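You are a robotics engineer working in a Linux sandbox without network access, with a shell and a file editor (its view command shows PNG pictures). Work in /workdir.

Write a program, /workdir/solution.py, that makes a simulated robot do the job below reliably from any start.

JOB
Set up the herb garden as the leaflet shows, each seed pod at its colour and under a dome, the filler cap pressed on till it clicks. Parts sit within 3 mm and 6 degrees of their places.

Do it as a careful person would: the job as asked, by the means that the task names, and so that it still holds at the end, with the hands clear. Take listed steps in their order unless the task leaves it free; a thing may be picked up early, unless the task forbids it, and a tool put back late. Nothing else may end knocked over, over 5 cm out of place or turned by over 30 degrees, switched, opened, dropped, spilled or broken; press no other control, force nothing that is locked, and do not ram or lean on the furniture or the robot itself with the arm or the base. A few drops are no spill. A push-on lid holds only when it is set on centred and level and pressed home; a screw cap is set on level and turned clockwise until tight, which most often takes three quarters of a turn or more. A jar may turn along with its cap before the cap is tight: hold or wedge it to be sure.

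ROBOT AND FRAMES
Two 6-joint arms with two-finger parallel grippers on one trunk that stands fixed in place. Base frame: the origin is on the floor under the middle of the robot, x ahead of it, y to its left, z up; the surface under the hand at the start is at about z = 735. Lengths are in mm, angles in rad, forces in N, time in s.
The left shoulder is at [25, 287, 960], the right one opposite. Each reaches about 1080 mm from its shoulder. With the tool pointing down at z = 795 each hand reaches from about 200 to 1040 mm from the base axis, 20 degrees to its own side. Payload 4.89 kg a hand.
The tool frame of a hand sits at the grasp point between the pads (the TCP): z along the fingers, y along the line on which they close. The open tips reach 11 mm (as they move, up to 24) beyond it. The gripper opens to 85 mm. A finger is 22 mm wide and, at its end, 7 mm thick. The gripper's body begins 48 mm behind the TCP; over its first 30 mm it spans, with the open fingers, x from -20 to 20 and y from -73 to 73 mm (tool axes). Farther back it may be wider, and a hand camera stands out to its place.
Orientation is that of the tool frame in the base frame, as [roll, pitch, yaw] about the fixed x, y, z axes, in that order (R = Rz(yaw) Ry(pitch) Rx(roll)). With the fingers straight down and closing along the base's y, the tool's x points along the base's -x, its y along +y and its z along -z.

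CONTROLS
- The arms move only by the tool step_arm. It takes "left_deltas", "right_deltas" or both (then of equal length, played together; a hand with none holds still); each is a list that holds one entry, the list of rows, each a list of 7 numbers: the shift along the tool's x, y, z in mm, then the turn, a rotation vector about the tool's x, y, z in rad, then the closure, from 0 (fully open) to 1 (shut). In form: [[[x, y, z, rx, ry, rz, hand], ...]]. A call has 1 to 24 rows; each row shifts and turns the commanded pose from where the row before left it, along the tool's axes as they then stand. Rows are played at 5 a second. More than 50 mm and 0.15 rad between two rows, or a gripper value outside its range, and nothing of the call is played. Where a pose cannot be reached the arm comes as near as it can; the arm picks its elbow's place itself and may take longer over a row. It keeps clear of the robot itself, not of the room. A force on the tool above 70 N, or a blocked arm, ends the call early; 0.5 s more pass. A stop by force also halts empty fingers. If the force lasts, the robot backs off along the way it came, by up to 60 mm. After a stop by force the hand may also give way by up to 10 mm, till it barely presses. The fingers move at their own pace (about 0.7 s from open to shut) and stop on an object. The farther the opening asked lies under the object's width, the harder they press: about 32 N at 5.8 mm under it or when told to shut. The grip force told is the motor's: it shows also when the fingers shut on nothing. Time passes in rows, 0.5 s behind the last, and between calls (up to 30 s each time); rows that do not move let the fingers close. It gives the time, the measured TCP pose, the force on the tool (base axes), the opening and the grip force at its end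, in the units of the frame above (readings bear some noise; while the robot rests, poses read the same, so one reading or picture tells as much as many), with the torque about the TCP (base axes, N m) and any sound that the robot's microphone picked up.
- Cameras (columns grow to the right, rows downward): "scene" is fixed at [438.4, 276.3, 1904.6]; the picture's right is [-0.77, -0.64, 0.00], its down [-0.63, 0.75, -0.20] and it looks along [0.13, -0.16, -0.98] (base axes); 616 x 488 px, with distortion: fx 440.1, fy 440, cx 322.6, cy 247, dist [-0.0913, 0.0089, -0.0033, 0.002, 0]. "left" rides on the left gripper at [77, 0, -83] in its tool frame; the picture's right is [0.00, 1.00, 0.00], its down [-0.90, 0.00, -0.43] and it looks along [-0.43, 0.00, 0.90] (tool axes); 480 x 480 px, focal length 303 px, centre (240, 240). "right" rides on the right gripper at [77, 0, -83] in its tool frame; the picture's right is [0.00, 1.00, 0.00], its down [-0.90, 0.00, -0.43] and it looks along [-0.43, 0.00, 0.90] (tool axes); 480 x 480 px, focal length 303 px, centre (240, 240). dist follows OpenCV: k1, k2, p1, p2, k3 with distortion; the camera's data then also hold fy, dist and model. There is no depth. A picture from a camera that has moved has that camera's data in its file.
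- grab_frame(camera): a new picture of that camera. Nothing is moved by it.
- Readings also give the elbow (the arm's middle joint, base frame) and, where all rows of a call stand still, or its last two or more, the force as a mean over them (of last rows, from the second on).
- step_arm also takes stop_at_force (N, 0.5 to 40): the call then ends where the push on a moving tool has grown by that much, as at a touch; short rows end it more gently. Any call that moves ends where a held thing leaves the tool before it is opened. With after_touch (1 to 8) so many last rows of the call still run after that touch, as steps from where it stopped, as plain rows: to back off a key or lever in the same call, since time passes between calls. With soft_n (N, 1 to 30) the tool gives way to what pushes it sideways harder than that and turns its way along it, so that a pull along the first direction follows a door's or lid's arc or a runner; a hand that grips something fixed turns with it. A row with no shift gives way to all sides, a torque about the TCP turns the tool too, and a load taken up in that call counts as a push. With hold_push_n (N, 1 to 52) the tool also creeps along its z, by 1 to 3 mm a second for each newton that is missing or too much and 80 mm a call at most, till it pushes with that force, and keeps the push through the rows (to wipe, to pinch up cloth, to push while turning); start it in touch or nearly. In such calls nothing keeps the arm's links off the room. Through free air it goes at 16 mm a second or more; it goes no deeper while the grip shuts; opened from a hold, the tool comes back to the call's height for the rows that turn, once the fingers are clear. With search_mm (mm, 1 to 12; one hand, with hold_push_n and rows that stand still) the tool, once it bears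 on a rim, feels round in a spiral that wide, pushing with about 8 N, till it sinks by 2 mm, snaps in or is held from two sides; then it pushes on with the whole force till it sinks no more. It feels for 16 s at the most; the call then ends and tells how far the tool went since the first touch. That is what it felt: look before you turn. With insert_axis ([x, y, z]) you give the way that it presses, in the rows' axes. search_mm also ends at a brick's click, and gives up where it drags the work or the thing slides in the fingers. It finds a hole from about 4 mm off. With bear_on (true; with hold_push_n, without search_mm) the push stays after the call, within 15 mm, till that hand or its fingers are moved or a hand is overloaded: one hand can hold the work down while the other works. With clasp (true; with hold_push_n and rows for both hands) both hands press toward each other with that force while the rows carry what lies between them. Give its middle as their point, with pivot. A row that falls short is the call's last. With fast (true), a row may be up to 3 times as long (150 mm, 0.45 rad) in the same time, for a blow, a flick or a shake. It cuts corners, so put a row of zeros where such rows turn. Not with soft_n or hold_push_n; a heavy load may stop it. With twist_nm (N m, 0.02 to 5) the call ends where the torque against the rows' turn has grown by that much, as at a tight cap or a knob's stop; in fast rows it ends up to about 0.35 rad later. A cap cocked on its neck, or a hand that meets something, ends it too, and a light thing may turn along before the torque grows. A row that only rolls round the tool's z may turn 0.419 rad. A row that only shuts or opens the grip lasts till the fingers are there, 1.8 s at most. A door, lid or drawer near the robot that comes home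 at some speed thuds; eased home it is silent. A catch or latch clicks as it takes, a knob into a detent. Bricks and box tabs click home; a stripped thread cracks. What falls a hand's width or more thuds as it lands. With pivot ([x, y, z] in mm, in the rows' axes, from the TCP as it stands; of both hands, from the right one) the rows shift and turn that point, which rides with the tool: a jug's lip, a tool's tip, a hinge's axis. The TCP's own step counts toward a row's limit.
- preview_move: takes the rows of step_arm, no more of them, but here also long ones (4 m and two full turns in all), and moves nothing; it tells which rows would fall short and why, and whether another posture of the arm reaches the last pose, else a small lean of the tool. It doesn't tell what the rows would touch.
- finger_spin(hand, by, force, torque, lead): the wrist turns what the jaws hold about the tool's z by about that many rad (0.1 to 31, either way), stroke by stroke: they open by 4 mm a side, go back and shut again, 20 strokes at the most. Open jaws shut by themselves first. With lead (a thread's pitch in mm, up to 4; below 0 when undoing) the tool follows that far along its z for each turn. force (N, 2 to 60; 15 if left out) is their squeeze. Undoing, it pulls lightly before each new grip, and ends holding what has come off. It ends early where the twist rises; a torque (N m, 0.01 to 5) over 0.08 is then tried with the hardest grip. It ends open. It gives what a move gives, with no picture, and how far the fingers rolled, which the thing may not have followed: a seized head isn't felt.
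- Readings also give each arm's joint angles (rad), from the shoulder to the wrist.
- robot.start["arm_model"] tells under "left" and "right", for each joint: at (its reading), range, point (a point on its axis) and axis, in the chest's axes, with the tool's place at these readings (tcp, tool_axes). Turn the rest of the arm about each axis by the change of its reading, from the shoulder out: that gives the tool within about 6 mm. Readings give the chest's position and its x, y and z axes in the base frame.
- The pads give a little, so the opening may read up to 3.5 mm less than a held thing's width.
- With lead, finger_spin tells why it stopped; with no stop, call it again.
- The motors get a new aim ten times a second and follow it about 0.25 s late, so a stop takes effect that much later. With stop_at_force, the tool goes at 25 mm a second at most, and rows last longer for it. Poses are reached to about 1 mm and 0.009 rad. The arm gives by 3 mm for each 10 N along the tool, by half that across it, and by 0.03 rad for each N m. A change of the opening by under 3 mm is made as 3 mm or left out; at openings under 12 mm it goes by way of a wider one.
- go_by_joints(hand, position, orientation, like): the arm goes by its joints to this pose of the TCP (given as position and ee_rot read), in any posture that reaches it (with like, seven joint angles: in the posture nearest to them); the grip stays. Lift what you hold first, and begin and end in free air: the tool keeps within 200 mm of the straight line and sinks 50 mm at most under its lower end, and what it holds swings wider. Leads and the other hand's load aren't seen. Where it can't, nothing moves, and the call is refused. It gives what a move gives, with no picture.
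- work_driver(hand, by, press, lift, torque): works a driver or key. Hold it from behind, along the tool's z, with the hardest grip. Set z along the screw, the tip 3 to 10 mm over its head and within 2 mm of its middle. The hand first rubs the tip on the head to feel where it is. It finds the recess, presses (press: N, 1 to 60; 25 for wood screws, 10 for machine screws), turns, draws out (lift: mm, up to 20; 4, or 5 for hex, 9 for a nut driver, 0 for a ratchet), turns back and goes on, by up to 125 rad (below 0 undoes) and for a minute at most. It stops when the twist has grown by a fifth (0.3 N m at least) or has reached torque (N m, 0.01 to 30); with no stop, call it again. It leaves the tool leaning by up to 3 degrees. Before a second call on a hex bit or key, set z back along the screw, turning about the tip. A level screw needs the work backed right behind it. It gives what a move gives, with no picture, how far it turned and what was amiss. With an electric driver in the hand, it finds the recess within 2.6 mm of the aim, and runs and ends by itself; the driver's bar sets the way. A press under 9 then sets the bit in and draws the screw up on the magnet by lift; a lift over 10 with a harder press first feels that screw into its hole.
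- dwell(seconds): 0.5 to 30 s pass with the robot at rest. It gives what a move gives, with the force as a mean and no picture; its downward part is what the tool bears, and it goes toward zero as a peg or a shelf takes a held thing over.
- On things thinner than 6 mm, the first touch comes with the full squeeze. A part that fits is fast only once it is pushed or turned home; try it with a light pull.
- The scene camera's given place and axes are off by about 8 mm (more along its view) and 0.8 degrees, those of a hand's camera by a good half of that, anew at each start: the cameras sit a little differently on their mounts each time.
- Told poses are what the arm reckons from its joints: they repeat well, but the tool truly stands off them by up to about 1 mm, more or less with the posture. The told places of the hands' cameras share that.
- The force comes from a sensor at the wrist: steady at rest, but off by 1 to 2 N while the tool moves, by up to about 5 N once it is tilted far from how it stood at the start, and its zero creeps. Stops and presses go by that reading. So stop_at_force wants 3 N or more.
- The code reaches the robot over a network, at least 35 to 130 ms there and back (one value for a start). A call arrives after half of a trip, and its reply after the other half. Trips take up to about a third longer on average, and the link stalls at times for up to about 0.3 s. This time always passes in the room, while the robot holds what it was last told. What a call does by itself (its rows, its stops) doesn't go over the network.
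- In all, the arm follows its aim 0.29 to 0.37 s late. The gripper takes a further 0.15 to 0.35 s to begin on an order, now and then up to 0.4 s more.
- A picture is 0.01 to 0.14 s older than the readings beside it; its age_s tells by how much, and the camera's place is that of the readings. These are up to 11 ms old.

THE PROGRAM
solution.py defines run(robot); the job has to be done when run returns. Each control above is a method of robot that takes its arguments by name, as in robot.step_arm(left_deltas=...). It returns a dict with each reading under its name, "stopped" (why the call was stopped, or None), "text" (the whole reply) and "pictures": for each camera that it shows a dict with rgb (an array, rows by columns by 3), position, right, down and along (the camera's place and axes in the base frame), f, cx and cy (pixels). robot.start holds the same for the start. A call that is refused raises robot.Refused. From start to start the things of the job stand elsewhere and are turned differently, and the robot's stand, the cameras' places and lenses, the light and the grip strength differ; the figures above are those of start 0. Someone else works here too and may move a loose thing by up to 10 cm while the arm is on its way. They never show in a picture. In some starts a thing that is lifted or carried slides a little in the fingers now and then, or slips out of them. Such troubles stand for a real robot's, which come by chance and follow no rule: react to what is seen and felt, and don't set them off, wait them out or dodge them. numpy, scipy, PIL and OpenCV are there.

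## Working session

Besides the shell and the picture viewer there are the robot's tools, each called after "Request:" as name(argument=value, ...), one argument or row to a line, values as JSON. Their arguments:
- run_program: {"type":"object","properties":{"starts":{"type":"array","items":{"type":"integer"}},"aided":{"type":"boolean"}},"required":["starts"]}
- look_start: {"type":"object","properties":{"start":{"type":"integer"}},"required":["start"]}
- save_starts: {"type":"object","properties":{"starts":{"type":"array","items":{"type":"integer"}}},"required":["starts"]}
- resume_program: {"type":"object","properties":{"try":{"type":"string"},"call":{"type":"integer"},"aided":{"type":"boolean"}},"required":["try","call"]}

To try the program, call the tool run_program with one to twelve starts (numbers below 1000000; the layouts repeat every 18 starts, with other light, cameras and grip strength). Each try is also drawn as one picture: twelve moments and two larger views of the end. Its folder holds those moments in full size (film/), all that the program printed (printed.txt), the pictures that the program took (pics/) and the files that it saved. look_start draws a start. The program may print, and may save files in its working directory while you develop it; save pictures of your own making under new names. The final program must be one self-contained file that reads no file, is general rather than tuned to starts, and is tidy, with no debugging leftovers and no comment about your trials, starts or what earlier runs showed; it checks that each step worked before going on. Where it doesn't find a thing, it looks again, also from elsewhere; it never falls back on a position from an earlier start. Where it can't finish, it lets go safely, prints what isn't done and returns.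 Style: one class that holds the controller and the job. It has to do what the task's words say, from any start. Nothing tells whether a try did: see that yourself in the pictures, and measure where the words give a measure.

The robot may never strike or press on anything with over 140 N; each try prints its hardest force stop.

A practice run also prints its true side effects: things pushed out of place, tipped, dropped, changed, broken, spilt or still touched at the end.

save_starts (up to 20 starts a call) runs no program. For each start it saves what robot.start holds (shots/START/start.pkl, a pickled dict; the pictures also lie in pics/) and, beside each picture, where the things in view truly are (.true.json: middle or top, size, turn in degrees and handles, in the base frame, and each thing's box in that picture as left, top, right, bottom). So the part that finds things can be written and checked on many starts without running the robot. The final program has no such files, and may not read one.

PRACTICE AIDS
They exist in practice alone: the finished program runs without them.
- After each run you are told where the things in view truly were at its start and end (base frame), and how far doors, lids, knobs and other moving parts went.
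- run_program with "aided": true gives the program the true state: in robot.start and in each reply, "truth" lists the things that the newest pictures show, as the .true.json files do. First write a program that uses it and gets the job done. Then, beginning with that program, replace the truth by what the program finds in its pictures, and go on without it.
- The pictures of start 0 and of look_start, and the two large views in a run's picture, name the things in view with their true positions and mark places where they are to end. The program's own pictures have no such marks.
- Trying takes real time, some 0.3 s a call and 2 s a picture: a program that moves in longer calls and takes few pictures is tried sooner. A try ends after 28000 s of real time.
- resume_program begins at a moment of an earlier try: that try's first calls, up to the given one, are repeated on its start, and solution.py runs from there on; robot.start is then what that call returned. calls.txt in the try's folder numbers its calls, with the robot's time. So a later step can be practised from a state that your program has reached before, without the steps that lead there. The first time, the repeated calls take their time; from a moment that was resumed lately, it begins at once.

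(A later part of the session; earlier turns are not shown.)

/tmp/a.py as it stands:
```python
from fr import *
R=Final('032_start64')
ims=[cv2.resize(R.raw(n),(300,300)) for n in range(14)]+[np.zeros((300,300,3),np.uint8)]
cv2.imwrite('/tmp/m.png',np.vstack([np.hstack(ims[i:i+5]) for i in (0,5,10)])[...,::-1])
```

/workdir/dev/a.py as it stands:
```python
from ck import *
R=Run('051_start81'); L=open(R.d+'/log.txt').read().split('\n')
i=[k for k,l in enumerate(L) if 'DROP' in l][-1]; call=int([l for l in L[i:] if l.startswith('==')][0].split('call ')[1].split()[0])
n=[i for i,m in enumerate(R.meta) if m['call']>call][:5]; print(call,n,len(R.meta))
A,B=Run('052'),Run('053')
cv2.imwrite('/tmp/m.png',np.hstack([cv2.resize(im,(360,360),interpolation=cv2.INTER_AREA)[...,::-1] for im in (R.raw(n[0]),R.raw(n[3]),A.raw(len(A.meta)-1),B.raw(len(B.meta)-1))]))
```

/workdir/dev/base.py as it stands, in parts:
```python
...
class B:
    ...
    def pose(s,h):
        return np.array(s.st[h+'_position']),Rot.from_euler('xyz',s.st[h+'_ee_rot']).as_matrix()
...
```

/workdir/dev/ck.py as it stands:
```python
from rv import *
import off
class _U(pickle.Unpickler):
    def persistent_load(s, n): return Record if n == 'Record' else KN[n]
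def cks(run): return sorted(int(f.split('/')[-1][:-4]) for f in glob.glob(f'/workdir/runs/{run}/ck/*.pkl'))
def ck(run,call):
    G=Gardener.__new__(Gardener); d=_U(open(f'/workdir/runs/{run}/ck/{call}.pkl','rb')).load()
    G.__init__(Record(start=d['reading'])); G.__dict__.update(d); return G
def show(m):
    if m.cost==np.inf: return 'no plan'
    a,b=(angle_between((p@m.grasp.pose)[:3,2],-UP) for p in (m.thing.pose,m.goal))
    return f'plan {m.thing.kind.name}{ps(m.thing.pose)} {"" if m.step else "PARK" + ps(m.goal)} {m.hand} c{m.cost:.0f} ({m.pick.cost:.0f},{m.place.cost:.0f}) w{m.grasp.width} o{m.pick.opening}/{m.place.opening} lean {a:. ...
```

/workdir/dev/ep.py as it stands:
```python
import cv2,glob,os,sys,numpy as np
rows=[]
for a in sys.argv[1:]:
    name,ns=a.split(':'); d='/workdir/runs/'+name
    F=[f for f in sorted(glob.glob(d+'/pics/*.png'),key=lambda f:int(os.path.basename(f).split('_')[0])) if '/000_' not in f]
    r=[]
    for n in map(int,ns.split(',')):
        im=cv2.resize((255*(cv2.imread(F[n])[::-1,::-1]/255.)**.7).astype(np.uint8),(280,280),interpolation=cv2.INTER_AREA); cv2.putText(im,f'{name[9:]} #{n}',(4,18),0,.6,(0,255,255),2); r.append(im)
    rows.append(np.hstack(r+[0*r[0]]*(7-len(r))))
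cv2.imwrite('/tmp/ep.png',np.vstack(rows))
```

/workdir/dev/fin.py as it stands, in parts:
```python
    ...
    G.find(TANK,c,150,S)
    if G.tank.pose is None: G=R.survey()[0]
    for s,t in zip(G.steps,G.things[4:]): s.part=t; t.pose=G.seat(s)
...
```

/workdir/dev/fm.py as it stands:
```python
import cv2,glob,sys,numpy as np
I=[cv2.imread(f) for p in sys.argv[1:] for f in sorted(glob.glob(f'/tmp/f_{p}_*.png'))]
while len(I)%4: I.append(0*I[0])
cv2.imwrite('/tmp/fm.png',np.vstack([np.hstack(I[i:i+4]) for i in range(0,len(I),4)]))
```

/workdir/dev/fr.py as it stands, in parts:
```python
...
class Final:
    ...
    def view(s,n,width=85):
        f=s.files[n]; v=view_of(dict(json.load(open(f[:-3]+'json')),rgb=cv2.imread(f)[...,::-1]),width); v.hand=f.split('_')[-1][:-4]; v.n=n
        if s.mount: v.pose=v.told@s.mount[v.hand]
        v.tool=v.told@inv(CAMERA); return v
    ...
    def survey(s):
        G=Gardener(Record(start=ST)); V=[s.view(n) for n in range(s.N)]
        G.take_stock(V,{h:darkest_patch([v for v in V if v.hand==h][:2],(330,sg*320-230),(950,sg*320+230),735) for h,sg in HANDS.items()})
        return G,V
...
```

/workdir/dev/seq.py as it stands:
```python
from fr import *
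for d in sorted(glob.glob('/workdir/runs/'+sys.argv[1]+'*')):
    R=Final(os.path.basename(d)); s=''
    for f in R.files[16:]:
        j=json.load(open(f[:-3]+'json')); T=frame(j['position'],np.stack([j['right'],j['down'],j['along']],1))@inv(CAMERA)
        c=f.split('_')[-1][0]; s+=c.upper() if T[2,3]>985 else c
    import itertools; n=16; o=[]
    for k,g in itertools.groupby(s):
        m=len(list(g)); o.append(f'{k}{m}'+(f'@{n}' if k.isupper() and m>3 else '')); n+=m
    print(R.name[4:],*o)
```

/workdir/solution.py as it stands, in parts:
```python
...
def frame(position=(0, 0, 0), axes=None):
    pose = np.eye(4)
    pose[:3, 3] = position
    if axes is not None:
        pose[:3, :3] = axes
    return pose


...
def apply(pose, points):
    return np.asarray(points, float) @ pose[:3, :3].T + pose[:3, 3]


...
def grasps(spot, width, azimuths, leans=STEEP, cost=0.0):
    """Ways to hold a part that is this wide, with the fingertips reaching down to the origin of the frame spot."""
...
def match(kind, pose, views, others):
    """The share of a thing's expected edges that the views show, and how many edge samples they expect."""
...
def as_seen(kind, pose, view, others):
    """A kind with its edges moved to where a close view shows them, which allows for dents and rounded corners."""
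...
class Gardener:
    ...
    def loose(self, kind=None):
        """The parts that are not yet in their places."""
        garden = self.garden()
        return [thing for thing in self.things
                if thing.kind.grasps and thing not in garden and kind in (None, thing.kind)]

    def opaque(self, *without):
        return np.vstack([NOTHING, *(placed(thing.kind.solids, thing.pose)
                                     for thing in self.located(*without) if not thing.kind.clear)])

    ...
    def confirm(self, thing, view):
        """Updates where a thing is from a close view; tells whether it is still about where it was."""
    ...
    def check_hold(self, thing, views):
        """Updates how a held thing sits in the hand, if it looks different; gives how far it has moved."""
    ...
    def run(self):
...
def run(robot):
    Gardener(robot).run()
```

View /tmp/ep.png

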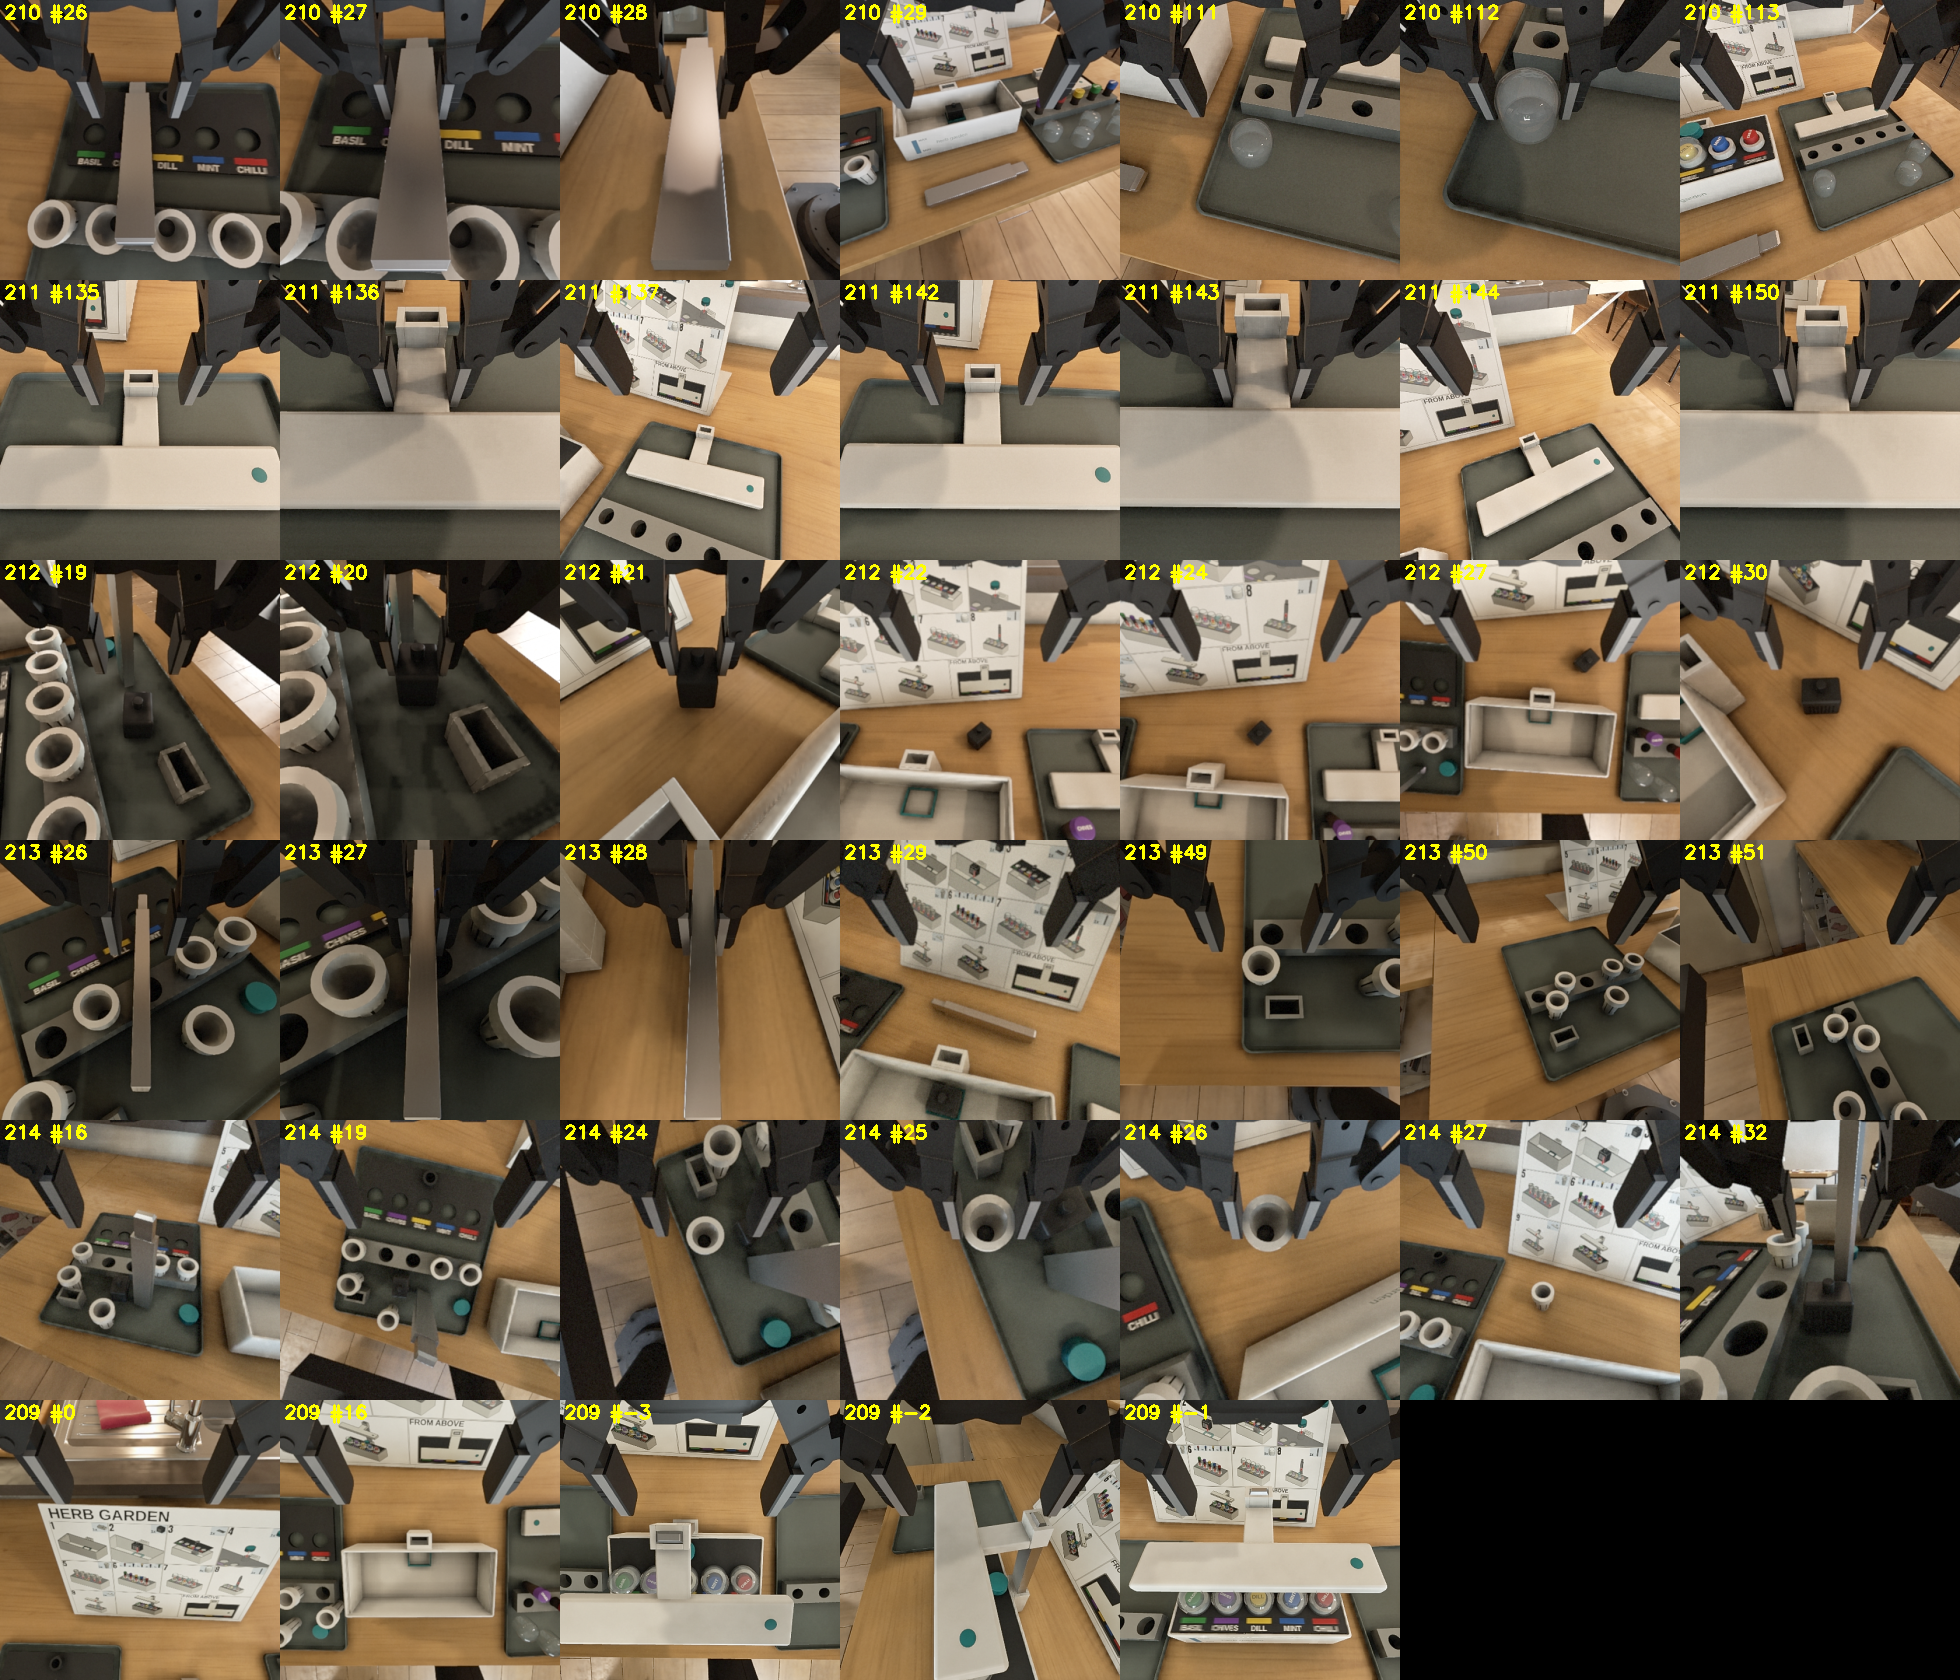

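```bash
cd /workdir/dev; cat > hg.py <<'E'
from fr import *
R=Final(sys.argv[1]); kind=eval(sys.argv[2]); G,V=R.survey()
for n in map(int,sys.argv[3].split(',')):
    w=kind.grasps[0].width
    a,v=R.view(n-1,w+12),R.view(n,w-2)
    t=min([t for t in G.loose(kind) if t.pose is not None],key=lambda t:norm(t.pose[:3,3]-v.tool[:3,3])); p0=t.pose
    ok=G.confirm(t,a); g=min(kind.grasps,key=lambda g:norm((t.pose@g.pose-v.tool)[:3,:3])*50+norm((t.pose@g.pose-v.tool)[:3,3])); tool=t.pose@g.pose; others=G.opaque(t)
    t.in_hand=frame(apply(inv(v.tool),tool[:3,3])*(1,0,1))@inv(g.pose)
    m0=match(kind,v.tool@t.in_hand,[v],others); well=kind.large and m0[1]>55
    t.looks=kind if well else as_seen(kind,v.tool@t.in_hand,v,others)
    moved=G.check_hold(t,[v]); print(sys.argv[1],n,ok,'first',m0,'well',well,'moved',round(moved,1),'then',match(t.looks,t.pose,[v],others),'need',0.9*kind.proof); t.pose=p0
E
(timeout 150 python hg.py 055_start211 HOOD 136,143,150 & timeout 150 python hg.py 055_start210 DOME 112 ; wait); grep -n "^def as_seen" -A16 ../solution.py
```

```text
702:def as_seen(kind, pose, view, others):
703-    """A kind with its edges moved to where a close view shows them, which allows for dents and rounded corners."""
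704-    index, points, normals = visible_edges(kind, pose, view, others)
705-    edges = kind.edges.copy()
706-    if len(index):
707-        offset, distinct = nearest_edges(view, points, normals, 4)
708-        shifts = offset * (distinct > 0.4) * apply(inv(view.pose), points)[:, 2] / view.f
709-        edges[index, :3] = apply(inv(pose), points + shifts[:, None] * normals @ view.pose[:3, :2].T)
710-    return with_edges(kind, edges, solids=grown(kind.solids, -1.2))
711-
712-
713-def slid(kind, pose, views, others):
714-    """The likeliest pose of a held thing that may have slid or turned in the fingers; the first view is its hand's."""
715-    axes, pads, near = views[0].tool[:3, :3], apply(views[0].tool, (0, 0, 14)), np.arange(-14, 14.1, 0.7)
716-    freedom = np.kron(np.eye(2), axes) * (1, 0.3, 1, 0.004, 0.02, 0.004)
717-    expected, found = match(kind, pose, views, others)[1] + 1, []
718-    for angles in np.arange(-22, 23).reshape(9, 5):
Traceback (most recent call last):
  File "/workdir/dev/hg.py", line 7, in <module>
    ok=G.confirm(t,a); g=min(kind.grasps,key=lambda g:norm((t.pose@g.pose-v.tool)[:3,:3])*50+norm((t.pose@g.pose-v.tool)[:3,3])); tool=t.pose@g.pose; others=G.opaque(t)
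  File "/tmp/all.py", line 1558, in confirm
    note_fit(self, 'confirm', thing, pose, view)  #D
    ^^^^^^^^
NameError: name 'note_fit' is not defined
Traceback (most recent call last):
  File "/workdir/dev/hg.py", line 7, in <module>
    ok=G.confirm(t,a); g=min(kind.grasps,key=lambda g:norm((t.pose@g.pose-v.tool)[:3,:3])*50+norm((t.pose@g.pose-v.tool)[:3,3])); tool=t.pose@g.pose; others=G.opaque(t)
  File "/tmp/all.py", line 1558, in confirm
    note_fit(self, 'confirm', thing, pose, view)  #D
    ^^^^^^^^
NameError: name 'note_fit' is not defined
```

```bash
cd /workdir/dev; mkdir -p /tmp/fsrc; cp /tmp/solution_v11_final.py /tmp/fsrc/a.py; export SRC=/tmp/fsrc; (timeout 150 python hg.py 055_start211 HOOD 136,143,150 & timeout 150 python hg.py 055_start210 DOME 112 ; wait)
```

```text
055_start211 136 True first (np.float64(0.6686149016380011), 111) well True moved 0.9 then (np.float64(0.8297313280477265), 112) need 0.45
055_start211 143 False first (np.float64(0.1000048952828175), 116) well True moved 15.8 then (np.float64(0.6638398266773711), 72) need 0.45
055_start211 150 False first (np.float64(0.13506366710631676), 118) well True moved 16.2 then (np.float64(0.7869680211570671), 103) need 0.45
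055_start210 112 True first (np.float64(0.6074617660905544), 38) well False moved 0.0 then (np.float64(0.8615263219759474), 34) need 0.324
```

```bash
cd /workdir/dev; cat > ct.py <<'E'
import sys
for a in sys.argv[1:]:
    name,ns=a.split(':'); L=[l.split() for l in open(f'/workdir/runs/{name}/calls.txt')]; g=[i for i,l in enumerate(L) if l[3]=='grab_frame']
    for n in map(int,ns.split(',')):
        print(name,n,'call',L[g[n]][0],[(l[3][:4],round(float(l[1])-float(p[1]),1),*l[4:]) for p,l in zip(L[g[n]:],L[g[n]+1:g[n+1]+1])])
E
python ct.py 055_start211:136,143,150 055_start210:112,117,118,125; grep -n "def move" -A32 ../solution.py; python ep.py 055_start210:110,111,112,113,117,118,119 055_start210:120,123,124,125,126,127,128 055_start216:19,20,21,22,27,28,29
```

```text
055_start211 136 call 411 [('step', 2.4), ('step', 1.8), ('step', 1.5), ('step', 1.8), ('step', 3.2), ('grab', 0.1)]
055_start211 143 call 430 [('step', 2.1), ('step', 2.2), ('step', 2.9), ('grab', 0.1)]
055_start211 150 call 447 [('step', 2.4), ('step', 4.8), ('grab', 0.2)]
055_start210 112 call 347 [('step', 2.4), ('step', 1.3), ('step', 1.5), ('step', 2.3), ('step', 3.4), ('grab', 0.1)]
055_start210 117 call 361 [('step', 12.3), ('grab', 0.1)]
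055_start210 118 call 363 [('step', 3.5), ('step', 1.5), ('step', 2.2), ('step', 2.7), ('grab', 0.1)]
055_start210 125 call 381 [('step', 2.3), ('step', 4.0), ('grab', 0.1)]
1008:    def move(self, hand, *goals, stride=45, **options):
1009-        """Moves through the poses and comes to rest; tells whether the hand got there."""
1010-        legs = [path(hand, start, end, stride) for start, end in zip((self.aim[hand], *goals), goals)]
1011-        poses = np.vstack([[self.aim[hand]], *legs, [goals[-1]] * 2])
1012-        drift = 6 + 0.025 * spacing(self.aim[hand], goals[-1])
1013-        arrived = (self.play(hand, rows_along(poses), **options)
1014-                   and spacing(self.measured(hand), goals[-1]) < drift + 0.4 * norm(self.force(hand)))
1015-        self.aim[hand] = goals[-1] if arrived else self.measured(hand)
1016-        if self.fell_short() and spacing(self.aim[hand], goals[-1]) < 200:
1017-            self.out_of_reach[hand].append(goals[-1])
1018-        if self.load(hand):
1019-            self.check_grip(settle=not arrived)
1020-        return arrived
1021-
1022-    def set_fingers(self, hand, opening):
1023-        self.opening[hand] = float(np.clip(opening, 0, WIDE_OPEN))
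1024-        self.play(hand, np.zeros((4, 6)))
1025-
1026-    def gripping(self, hand):
1027-        return self.width(hand) > 3 and self.reading[hand + '_grasp_force'] > 4
1028-
1029-    def check_grip(self, settle):
1030-        """Keeps track of the held thing, or of where it fell from."""
1031-        hand, thing = self.held.hand, self.held.thing
1032-        thing.pose = self.measured(hand) @ thing.in_hand
1033-        thing.last_seen = middle_of(thing)
1034-        if settle:
1035-            self.set_fingers(hand, self.opening[hand])
1036-        if not self.gripping(hand):
1037-            self.held = None
1038-            self.lose(thing)
1039-            self.move(hand, raised(self.aim[hand], max(self.table + 260 - self.aim[hand][2, 3], 20)), stride=20)
1040-            raise Mishap(f'the {thing.kind.name} slipped out of the fingers')
```

View /tmp/ep.png

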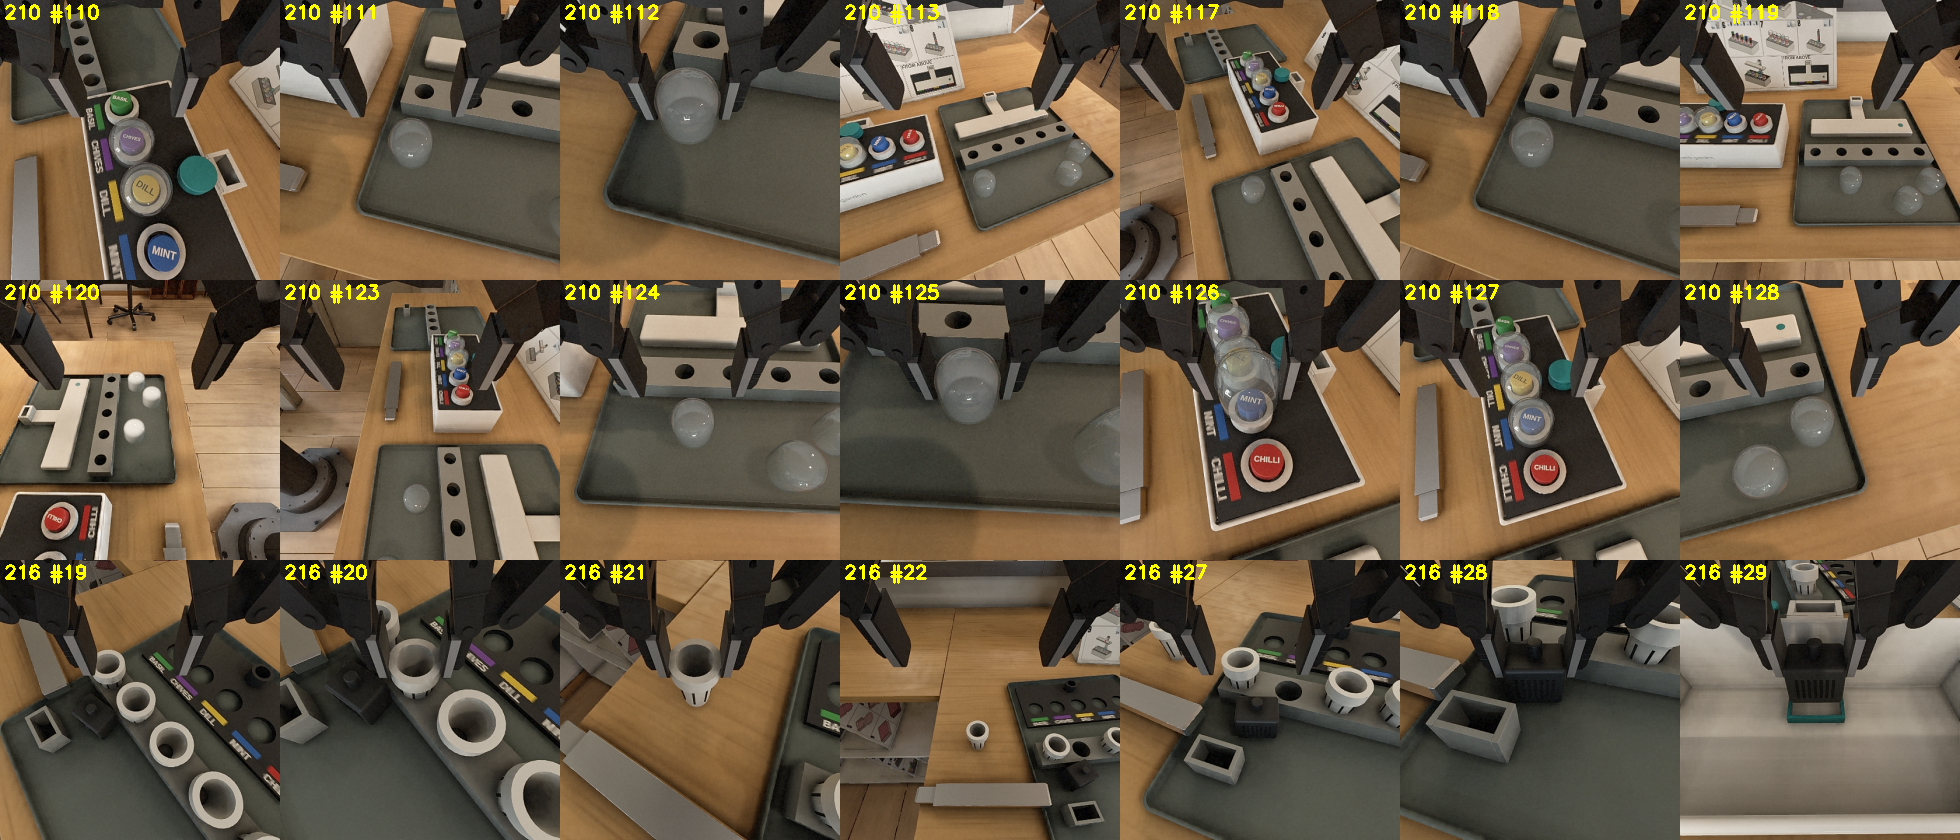

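Request:
run_program(
  starts=[219,221,222,223,224,225,226,227],
)

```text
start 219: the program ran to its end; ended at 1271 s after 551 calls; force stops 0; side effects: none; picture: runs/056_start219/film.png
truly, at the start (base frame, mm): herb garden tank middle [433.0, -10.0, 773.0], turned -82.0 degrees; water pump middle [297.0, 339.0, 761.0], turned -70.0 degrees; planting deck middle [527.0, 306.0, 751.0], turned -92.0 degrees; net pot middle [360.0, 439.0, 759.0], turned -126.0 degrees; basil seed pod middle [396.0, -366.0, 769.0], turned -150.0 degrees; sprouting dome middle [372.0, -206.0, 757.0], turned -92.0 degrees; net pot middle [412.0, 363.0, 765.0], turned -92.0 degrees; chives seed pod middle [434.0, -208.0, 769.0], turned -92.0 degrees; sprouting dome middle [334.0, -257.0, 757.0], turned -92.0 degrees; net pot middle [410.0, 311.0, 765.0], turned -92.0 degrees; dill seed pod middle [430.0, -314.0, 769.0], turned -92.0 degrees; sprouting dome middle [368.0, -311.0, 757.0], turned -92.0 degrees; net pot middle [408.0, 258.0, 765.0], turned -92.0 degrees; mint seed pod middle [426.0, -419.0, 769.0], turned -92.0 degrees; sprouting dome middle [330.0, -363.0, 757.0], turned -92.0 degrees; net pot middle [405.0, 205.0, 765.0], turned -92.0 degrees
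truly, at the end (base frame, mm): herb garden tank middle [433.0, -10.0, 773.0], turned -81.0 degrees; planting deck middle [420.0, -11.0, 817.0], turned -81.0 degrees; net pot middle [422.0, -108.0, 797.0], turned 85.0 degrees; basil seed pod middle [395.0, 82.0, 805.0], turned -80.0 degrees; sprouting dome middle [407.0, -13.0, 829.0], turned -70.0 degrees; net pot middle [394.0, 83.0, 797.0], turned -175.0 degrees; chives seed pod middle [401.0, 35.0, 805.0], turned -37.0 degrees; sprouting dome middle [394.0, 83.0, 829.0], turned -25.0 degrees; net pot middle [408.0, -13.0, 797.0], turned -161.0 degrees; dill seed pod middle [407.0, -12.0, 805.0], turned -38.0 degrees; sprouting dome middle [415.0, -60.0, 829.0], turned -11.0 degrees; net pot middle [401.0, 35.0, 797.0], turned 172.0 degrees; mint seed pod middle [415.0, -60.0, 805.0], turned -9.0 degrees; sprouting dome middle [401.0, 36.0, 829.0], turned -9.0 degrees; net pot middle [415.0, -60.0, 797.0], turned -139.0 degrees; chilli seed pod middle [422.0, -108.0, 805.0], turned -25.0 degrees
The herb garden is set up.

start 221: the program ran to its end; ended at 544 s after 175 calls; force stops 0; side effects: none; picture: runs/056_start221/film.png
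truly, at the start (base frame, mm): herb garden tank middle [810.0, 33.0, 773.0], turned -89.0 degrees; water pump middle [713.0, 393.0, 761.0], turned 169.0 degrees; planting deck middle [895.0, 358.0, 751.0], turned -84.0 degrees; net pot middle [721.0, 466.0, 765.0], turned -20.0 degrees; basil seed pod middle [772.0, -336.0, 769.0], turned -89.0 degrees; sprouting dome middle [706.0, -179.0, 757.0], turned -89.0 degrees; net pot middle [773.0, 398.0, 765.0], turned -84.0 degrees; chives seed pod middle [768.0, -178.0, 769.0], turned -89.0 degrees; sprouting dome middle [671.0, -232.0, 757.0], turned -89.0 degrees; net pot middle [779.0, 345.0, 765.0], turned -84.0 degrees; dill seed pod middle [770.0, -283.0, 769.0], turned -89.0 degrees; sprouting dome middle [708.0, -284.0, 757.0], turned -89.0 degrees; net pot middle [785.0, 293.0, 765.0], turned -84.0 degrees; mint seed pod middle [773.0, -389.0, 769.0], turned -89.0 degrees; sprouting dome middle [674.0, -338.0, 757.0], turned -89.0 degrees; net pot middle [790.0, 240.0, 765.0], turned -84.0 degrees
truly, at the end (base frame, mm): herb garden tank middle [810.0, 33.0, 773.0], turned -89.0 degrees; water pump middle [827.0, 33.0, 776.0], turned -180.0 degrees; planting deck middle [895.0, 358.0, 751.0], turned -84.0 degrees; net pot middle [721.0, 466.0, 765.0], turned -20.0 degrees; basil seed pod middle [772.0, -336.0, 769.0], turned -89.0 degrees; sprouting dome middle [706.0, -179.0, 757.0], turned -89.0 degrees; net pot middle [773.0, 398.0, 765.0], turned -84.0 degrees; chives seed pod middle [768.0, -178.0, 769.0], turned -89.0 degrees; sprouting dome middle [671.0, -232.0, 757.0], turned -89.0 degrees; net pot middle [779.0, 345.0, 765.0], turned -84.0 degrees; dill seed pod middle [770.0, -283.0, 769.0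], turned -89.0 degrees; sprouting dome middle [708.0, -284.0, 757.0], turned -89.0 degrees; net pot middle [785.0, 293.0, 765.0], turned -84.0 degrees; mint seed pod middle [773.0, -389.0, 769.0], turned -89.0 degrees; sprouting dome middle [674.0, -338.0, 757.0], turned -89.0 degrees; net pot middle [790.0, 240.0, 765.0], turned -84.0 degrees
Stopped: there is no way to bring the pump to its place. Not done: pump, deck, filler cap, net pot, net pot, net pot, net pot, net pot, seed pod, seed pod, seed pod, seed pod, seed pod, dome, dome, dome, dome, dome, lamp post, lamp hood

start 222: the program ran to its end; ended at 882 s after 420 calls; force stops 0; side effects: none; picture: runs/056_start222/film.png
truly, at the start (base frame, mm): herb garden tank middle [608.0, 44.0, 773.0], turned -96.0 degrees; water pump middle [457.0, 339.0, 761.0], turned 91.0 degrees; planting deck middle [686.0, 357.0, 751.0], turned -92.0 degrees; net pot middle [572.0, 466.0, 765.0], turned -92.0 degrees; basil seed pod middle [570.0, -318.0, 769.0], turned -90.0 degrees; sprouting dome middle [508.0, -159.0, 757.0], turned -90.0 degrees; net pot middle [570.0, 413.0, 765.0], turned -92.0 degrees; chives seed pod middle [570.0, -159.0, 769.0], turned -90.0 degrees; sprouting dome middle [472.0, -212.0, 757.0], turned -90.0 degrees; net pot middle [480.0, 399.0, 765.0], turned -75.0 degrees; dill seed pod middle [570.0, -265.0, 769.0], turned -90.0 degrees; sprouting dome middle [508.0, -265.0, 757.0], turned -90.0 degrees; net pot middle [567.0, 308.0, 765.0], turned -92.0 degrees; mint seed pod middle [570.0, -370.0, 769.0], turned -90.0 degrees; sprouting dome middle [472.0, -318.0, 757.0], turned -90.0 degrees; net pot middle [565.0, 255.0, 765.0], turned -92.0 degrees
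truly, at the end (base frame, mm): herb garden tank middle [608.0, 44.0, 773.0], turned -96.0 degrees; planting deck middle [594.0, 45.0, 817.0], turned -96.0 degrees; net pot middle [591.0, 142.0, 797.0], turned 146.0 degrees; basil seed pod middle [590.0, 142.0, 805.0], turned -35.0 degrees; sprouting dome middle [587.0, 93.0, 829.0], turned -36.0 degrees; net pot middle [578.0, -3.0, 797.0], turned 113.0 degrees; chives seed pod middle [587.0, 93.0, 805.0], turned -35.0 degrees; sprouting dome middle [578.0, -3.0, 829.0], turned -7.0 degrees; net pot middle [582.0, 46.0, 797.0], turned -35.0 degrees; dill seed pod middle [583.0, 46.0, 805.0], turned -51.0 degrees; sprouting dome middle [573.0, -51.0, 829.0], turned -21.0 degrees; net pot middle [587.0, 93.0, 797.0], turned 158.0 degrees; mint seed pod middle [578.0, -3.0, 805.0], turned -37.0 degrees; sprouting dome middle [582.0, 46.0, 829.0], turned 25.0 degrees; net pot middle [573.0, -50.0, 797.0], turned -173.0 degrees; chilli seed pod middle [573.0, -50.0, 805.0], turned -36.0 degrees
The herb garden is set up.

start 223: the program ran to its end; ended at 871 s after 431 calls; force stops 0; side effects: none; picture: runs/056_start223/film.png
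truly, at the start (base frame, mm): herb garden tank middle [422.0, 5.0, 773.0], turned 179.0 degrees; water pump middle [352.0, 308.0, 761.0], turned -90.0 degrees; planting deck middle [559.0, 310.0, 751.0], turned -90.0 degrees; net pot middle [327.0, 431.0, 765.0], turned 95.0 degrees; basil seed pod middle [420.0, -381.0, 769.0], turned -93.0 degrees; sprouting dome middle [366.0, -220.0, 757.0], turned -93.0 degrees; net pot middle [440.0, 362.0, 765.0], turned -89.0 degrees; chives seed pod middle [428.0, -223.0, 769.0], turned -93.0 degrees; sprouting dome middle [327.0, -271.0, 757.0], turned -93.0 degrees; net pot middle [442.0, 309.0, 765.0], turned -90.0 degrees; dill seed pod middle [422.0, -329.0, 769.0], turned -93.0 degrees; sprouting dome middle [361.0, -325.0, 757.0], turned -93.0 degrees; net pot middle [442.0, 256.0, 765.0], turned -90.0 degrees; mint seed pod middle [417.0, -434.0, 769.0], turned -93.0 degrees; sprouting dome middle [322.0, -376.0, 757.0], turned -93.0 degrees; net pot middle [383.0, 214.0, 765.0], turned 86.0 degrees
truly, at the end (base frame, mm): herb garden tank middle [422.0, 5.0, 773.0], turned 179.0 degrees; planting deck middle [423.0, 18.0, 817.0], turned 179.0 degrees; net pot middle [328.0, 32.0, 797.0], turned 85.0 degrees; sprouting dome middle [327.0, 32.0, 829.0], turned -60.0 degrees; lamp post middle [421.0, -56.0, 857.0], turned -1.0 degrees; grow lamp hood middle [422.0, -4.0, 940.0], turned 179.0 degrees; filler cap middle [422.0, -19.0, 826.0], turned 83.0 degrees
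The herb garden is set up.

start 224: the program ran to its end; ended at 953 s after 453 calls; force stops 0; side effects: none; picture: runs/056_start224/film.png
truly, at the start (base frame, mm): herb garden tank middle [371.0, 142.0, 773.0], turned -102.0 degrees; water pump middle [318.0, 467.0, 761.0], turned 149.0 degrees; planting deck middle [542.0, 445.0, 751.0], turned -90.0 degrees; net pot middle [425.0, 551.0, 765.0], turned -90.0 degrees; basil seed pod middle [432.0, -221.0, 769.0], turned -87.0 degrees; sprouting dome middle [362.0, -66.0, 757.0], turned -87.0 degrees; net pot middle [425.0, 498.0, 765.0], turned -90.0 degrees; chives seed pod middle [423.0, -63.0, 769.0], turned -87.0 degrees; sprouting dome middle [328.0, -121.0, 757.0], turned -87.0 degrees; net pot middle [425.0, 445.0, 765.0], turned -90.0 degrees; dill seed pod middle [429.0, -168.0, 769.0], turned -87.0 degrees; sprouting dome middle [367.0, -172.0, 757.0], turned -87.0 degrees; net pot middle [332.0, 325.0, 765.0], turned 18.0 degrees; mint seed pod middle [434.0, -274.0, 769.0], turned -87.0 degrees; sprouting dome middle [334.0, -226.0, 757.0], turned -87.0 degrees; net pot middle [425.0, 339.0, 765.0], turned -90.0 degrees
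truly, at the end (base frame, mm): herb garden tank middle [371.0, 142.0, 773.0], turned -102.0 degrees; planting deck middle [359.0, 145.0, 817.0], turned -102.0 degrees; net pot middle [367.0, 241.0, 797.0], turned 171.0 degrees; basil seed pod middle [367.0, 240.0, 805.0], turned -40.0 degrees; sprouting dome middle [338.0, 100.0, 829.0], turned -54.0 degrees; net pot middle [348.0, 147.0, 797.0], turned -174.0 degrees; chives seed pod middle [357.0, 196.0, 805.0], turned -68.0 degrees; sprouting dome middle [348.0, 147.0, 829.0], turned -131.0 degrees; net pot middle [357.0, 195.0, 797.0], turned 172.0 degrees; dill seed pod middle [347.0, 148.0, 805.0], turned -99.0 degrees; sprouting dome middle [327.0, 53.0, 829.0], turned -42.0 degrees; net pot middle [338.0, 100.0, 797.0], turned -3.0 degrees; mint seed pod middle [339.0, 100.0, 805.0], turned -39.0 degrees; sprouting dome middle [357.0, 196.0, 829.0], turned -100.0 degrees; net pot middle [328.0, 53.0, 797.0], turned 166.0 degrees; chilli seed pod middle [327.0, 53.0, 805.0], turned 41.0 degrees
The herb garden is set up.

start 225: the program ran to its end; ended at 947 s after 443 calls; force stops 0; side effects: none; picture: runs/056_start225/film.png
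truly, at the start (base frame, mm): herb garden tank middle [622.0, 46.0, 773.0], turned -84.0 degrees; water pump middle [517.0, 337.0, 761.0], turned -87.0 degrees; planting deck middle [687.0, 369.0, 751.0], turned -84.0 degrees; net pot middle [439.0, 464.0, 765.0], turned -48.0 degrees; basil seed pod middle [573.0, -322.0, 769.0], turned -85.0 degrees; sprouting dome middle [497.0, -169.0, 757.0], turned -85.0 degrees; net pot middle [565.0, 408.0, 765.0], turned -84.0 degrees; chives seed pod middle [559.0, -164.0, 769.0], turned -85.0 degrees; sprouting dome middle [466.0, -225.0, 757.0], turned -85.0 degrees; net pot middle [571.0, 356.0, 765.0], turned -84.0 degrees; dill seed pod middle [599.0, -278.0, 769.0], turned 70.0 degrees; sprouting dome middle [506.0, -275.0, 757.0], turned -85.0 degrees; net pot middle [470.0, 226.0, 765.0], turned 21.0 degrees; mint seed pod middle [665.0, -415.0, 765.0], turned 142.0 degrees; sprouting dome middle [475.0, -330.0, 757.0], turned -85.0 degrees; net pot middle [583.0, 251.0, 765.0], turned -84.0 degrees
truly, at the end (base frame, mm): herb garden tank middle [622.0, 46.0, 773.0], turned -84.0 degrees; planting deck middle [609.0, 44.0, 817.0], turned -84.0 degrees; net pot middle [598.0, 43.0, 797.0], turned -95.0 degrees; basil seed pod middle [586.0, 138.0, 805.0], turned -19.0 degrees; sprouting dome middle [603.0, -6.0, 829.0], turned -34.0 degrees; net pot middle [592.0, 90.0, 797.0], turned 162.0 degrees; chives seed pod middle [592.0, 89.0, 805.0], turned -18.0 degrees; sprouting dome middle [598.0, 43.0, 829.0], turned 40.0 degrees; net pot middle [586.0, 137.0, 797.0], turned 176.0 degrees; dill seed pod middle [599.0, 43.0, 805.0], turned 111.0 degrees; sprouting dome middle [592.0, 89.0, 829.0], turned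 -19.0 degrees; net pot middle [608.0, -54.0, 797.0], turned -34.0 degrees; mint seed pod middle [603.0, -5.0, 805.0], turned -139.0 degrees; sprouting dome middle [608.0, -54.0, 829.0], turned -6.0 degrees; net pot middle [603.0, -6.0, 797.0], turned -138.0 degrees; chilli seed pod middle [608.0, -53.0, 805.0], turned -18.0 degrees
The herb garden is set up.

start 226: the program ran to its end; ended at 851 s after 423 calls; force stops 0; side effects: none; picture: runs/056_start226/film.png
truly, at the start (base frame, mm): herb garden tank middle [411.0, -22.0, 773.0], turned -89.0 degrees; water pump middle [255.0, 325.0, 761.0], turned -79.0 degrees; planting deck middle [468.0, 283.0, 751.0], turned -91.0 degrees; net pot middle [354.0, 391.0, 765.0], turned -91.0 degrees; basil seed pod middle [370.0, -383.0, 769.0], turned -88.0 degrees; sprouting dome middle [303.0, -226.0, 757.0], turned -88.0 degrees; net pot middle [353.0, 339.0, 765.0], turned -91.0 degrees; chives seed pod middle [365.0, -224.0, 769.0], turned -88.0 degrees; sprouting dome middle [269.0, -280.0, 757.0], turned -88.0 degrees; net pot middle [351.0, 286.0, 765.0], turned -91.0 degrees; dill seed pod middle [400.0, -322.0, 769.0], turned -83.0 degrees; sprouting dome middle [307.0, -332.0, 757.0], turned -88.0 degrees; net pot middle [279.0, 249.0, 765.0], turned -80.0 degrees; mint seed pod middle [372.0, -435.0, 769.0], turned -88.0 degrees; sprouting dome middle [272.0, -386.0, 757.0], turned -88.0 degrees; net pot middle [349.0, 180.0, 765.0], turned -91.0 degrees
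truly, at the end (base frame, mm): herb garden tank middle [411.0, -22.0, 773.0], turned -89.0 degrees; planting deck middle [399.0, -23.0, 817.0], turned -89.0 degrees; net pot middle [386.0, 25.0, 797.0], turned 165.0 degrees; basil seed pod middle [385.0, 73.0, 805.0], turned -26.0 degrees; sprouting dome middle [384.0, 72.0, 829.0], turned -41.0 degrees; net pot middle [384.0, 72.0, 797.0], turned -149.0 degrees; chives seed pod middle [386.0, 25.0, 805.0], turned -26.0 degrees; sprouting dome middle [386.0, 26.0, 829.0], turned -87.0 degrees; net pot middle [389.0, -71.0, 797.0], turned -95.0 degrees; dill seed pod middle [387.0, -24.0, 805.0], turned -38.0 degrees; sprouting dome middle [389.0, -119.0, 829.0], turned -28.0 degrees; net pot middle [389.0, -119.0, 797.0], turned -109.0 degrees; mint seed pod middle [389.0, -71.0, 805.0], turned -27.0 degrees; sprouting dome middle [389.0, -70.0, 829.0], turned -26.0 degrees; net pot middle [386.0, -24.0, 797.0], turned -101.0 degrees; chilli seed pod middle [390.0, -120.0, 805.0], turned -26.0 degrees
The herb garden is set up.

start 227: the program ran to its end; ended at 948 s after 445 calls; force stops 0; side effects: none; picture: runs/056_start227/film.png
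truly, at the start (base frame, mm): herb garden tank middle [480.0, 140.0, 773.0], turned -90.0 degrees; water pump middle [336.0, 472.0, 761.0], turned -80.0 degrees; planting deck middle [548.0, 437.0, 751.0], turned -91.0 degrees; net pot middle [433.0, 545.0, 765.0], turned -91.0 degrees; basil seed pod middle [414.0, -238.0, 769.0], turned -87.0 degrees; sprouting dome middle [345.0, -83.0, 757.0], turned -87.0 degrees; net pot middle [432.0, 493.0, 765.0], turned -91.0 degrees; chives seed pod middle [438.0, -83.0, 769.0], turned -142.0 degrees; sprouting dome middle [312.0, -137.0, 757.0], turned -87.0 degrees; net pot middle [352.0, 411.0, 765.0], turned 113.0 degrees; dill seed pod middle [412.0, -186.0, 769.0], turned -87.0 degrees; sprouting dome middle [350.0, -188.0, 757.0], turned -87.0 degrees; net pot middle [429.0, 387.0, 765.0], turned -91.0 degrees; mint seed pod middle [417.0, -291.0, 769.0], turned -87.0 degrees; sprouting dome middle [316.0, -243.0, 757.0], turned -87.0 degrees; net pot middle [391.0, 314.0, 765.0], turned 79.0 degrees
truly, at the end (base frame, mm): herb garden tank middle [480.0, 140.0, 773.0], turned -90.0 degrees; planting deck middle [467.0, 139.0, 817.0], turned -90.0 degrees; net pot middle [455.0, 92.0, 797.0], turned 162.0 degrees; basil seed pod middle [455.0, 234.0, 805.0], turned -29.0 degrees; sprouting dome middle [455.0, 139.0, 829.0], turned -71.0 degrees; net pot middle [455.0, 139.0, 797.0], turned -157.0 degrees; chives seed pod middle [455.0, 187.0, 805.0], turned -111.0 degrees; sprouting dome middle [455.0, 43.0, 829.0], turned -43.0 degrees; net pot middle [455.0, 43.0, 797.0], turned -86.0 degrees; dill seed pod middle [455.0, 139.0, 805.0], turned -87.0 degrees; sprouting dome middle [455.0, 234.0, 829.0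], turned -12.0 degrees; net pot middle [455.0, 188.0, 797.0], turned -168.0 degrees; mint seed pod middle [455.0, 92.0, 805.0], turned -27.0 degrees; sprouting dome middle [455.0, 188.0, 829.0], turned -57.0 degrees; net pot middle [455.0, 235.0, 797.0], turned 16.0 degrees; chilli seed pod middle [454.0, 44.0, 805.0], turned -56.0 degrees
The herb garden is set up.
```

```bash
cd /workdir/dev; cmp ../solution.py ../runs/056_start227/solution.py && echo final_in_place; python seq.py 056; sed -i 's/^    if G.tank.pose is None: G=R.survey()\[0\]$/    if G.tank.pose is None: G.find(TANK,np.array([480,140,c[2]]),150,S)/' fin.py; ls ../runs | grep ^056 | grep -v 221 | timeout 100 xargs -P2 -n4 python fin.py; python fm.py 056; python ep.py 056_start221:19,20,21,22,23,24,25 056_start221:26,27,28,29,30,31,-1; python ct.py 056_start221:19,20,21,22,23; python - <<'E'
import glob,os,subprocess,re
out=subprocess.run('python seq.py 056',shell=True,capture_output=True,text=True).stdout
args=[]
for l in out.splitlines():
    w=l.split()
    if w[0]=='start221': continue
    for t in w[1:-1]:
        m=re.match(r'[LR](\d+)@(\d+)',t)
        if m and int(m[1])>4 and int(m[2])>17:
            n=int(m[2]); args.append(f'056_{w[0]}:'+','.join(map(str,range(n-3,n+4))))
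            subprocess.run(f'python ct.py 056_{w[0]}:{n-1}',shell=True)
os.rename('/tmp/ep.png','/tmp/ep221.png'); subprocess.run(['python','ep.py',*args[:9]])
E
```

```text
final_in_place
start219 L9@16 l2 L5@27 l1 L5@33 l4 R3 l3 R3 l2 L5@53 l5 L3 l4 L3 l4 L3 l22 R3 r23 R3 r24 R3 r2 R1 L1 R4@162 r2 R1 r1 R4@170
start221 L3 l2 L5@21 l1 L5@27 R3 L3 R3 L3 R3 L3 R3 L3 R3 L3 R3 r1 L8@66
start222 L3 l5 L3 l5 L3 l5 L3 l23 R3 r21 R3 r24 L4@117 l1 L1 R1 L1 R3 r2 R5@130
start223 L3 l4 L3 l5 L3 l5 L3 l26 R3 r25 R3 r24 L3 l2 L1 R1 L1 R1 L1 R3 r2 R5@138
start224 L3 l1 L5@20 l3 L5@28 l4 L3 l5 L3 l4 L3 l22 R3 r22 R3 r23 L4@128 l1 L1 R1 L1 R1 L1 R1 L1 R3 r2 R6@145
start225 L3 l1 L5@20 l4 L3 l5 L3 l4 L3 l22 R3 r26 R3 r23 L3 l3 R1 l1 R1 L1 R3 r2 R6@139
start226 L3 l5 L3 l4 L3 l4 L3 l23 R3 r23 R3 r24 L4@117 l1 L1 R1 L1 R1 L1 R3 r2 R1 r1 R4@134
start227 L3 l5 L3 l6 L3 l4 L3 l2 L4@45 l23 R3 r24 R3 r22 L3 l3 R1 l1 R1 L1 R3 r2 R5@139
056_start219 174 lamp post d=[ 0.2 -1.   0. ] yaw 0.7 tilt 1.0 (0.63) lamp hood d=[ 0.7 -2.1 -1.3] yaw -0.3 tilt 2.0 (0.59)
056_start225 145 lamp post d=[-1.1 -0.4  3. ] yaw -0.2 tilt 1.3 (0.73) lamp hood d=[-0.9 -1.6 -2.2] yaw -0.2 tilt 1.8 (0.62)
056_start226 138 lamp post d=[-2.4  0.4  3. ] yaw 0.6 tilt 1.5 (0.65) lamp hood d=[-0.8 -1.8 -0.8] yaw -0.3 tilt 2.2 (0.62)
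056_start222 135 lamp post d=[-0.7  0.4  3. ] yaw -0.9 tilt 0.7 (0.72) lamp hood d=[-1.  -0.3 -2.2] yaw -0.3 tilt 1.5 (0.61)
056_start227 144 lamp post d=[-0.5 -1.8  0. ] yaw -1.5 tilt 0.7 (0.59) lamp hood d=[-1.4 -2.2 -1.5] yaw -0.1 tilt 2.5 (0.64)
056_start223 143 lamp post d=[ 0.2 -0.6  3. ] yaw -0.4 tilt 0.6 (0.72) lamp hood d=[ 0.  -1.5 -1.2] yaw -0.1 tilt 1.7 (0.65)
056_start224 151 lamp post d=[-2.4 -0.2  3. ] yaw -0.5 tilt 1.5 (0.68) lamp hood d=[-0.6 -2.1 -1.5] yaw -0.3 tilt 1.8 (0.63)
056_start221 19 call 45 [('step', 3.9), ('step', 2.6), ('grab', 0.1)]
056_start221 20 call 48 [('step', 2.3), ('step', 3.3), ('step', 1.5), ('step', 2.4), ('step', 2.7), ('grab', 0.1)]
056_start221 21 call 54 [('step', 3.8), ('grab', 0.1)]
056_start221 22 call 56 [('step', 4.1), ('grab', 0.1)]
056_start221 23 call 58 [('step', 2.2), ('grab', 0.1)]
056_start219 26 call 62 [('step', 1.5), ('step', 2.0), ('step', 1.5), ('step', 2.0), ('step', 2.1), ('step', 4.8), ('grab', 0.0)]
056_start219 32 call 79 [('step', 3.3), ('grab', 0.1)]
056_start219 52 call 155 [('step', 1.6), ('step', 2.1), ('step', 1.5), ('step', 1.9), ('step', 2.2), ('step', 2.7), ('grab', 0.1)]
056_start224 19 call 45 [('step', 4.3), ('grab', 0.1)]
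056_start224 27 call 63 [('step', 1.8), ('step', 1.9), ('step', 1.6), ('step', 1.9), ('step', 2.1), ('step', 4.0), ('grab', 0.0)]
056_start225 19 call 45 [('step', 3.6), ('step', 1.5), ('step', 2.1), ('step', 2.9), ('grab', 0.1)]
```

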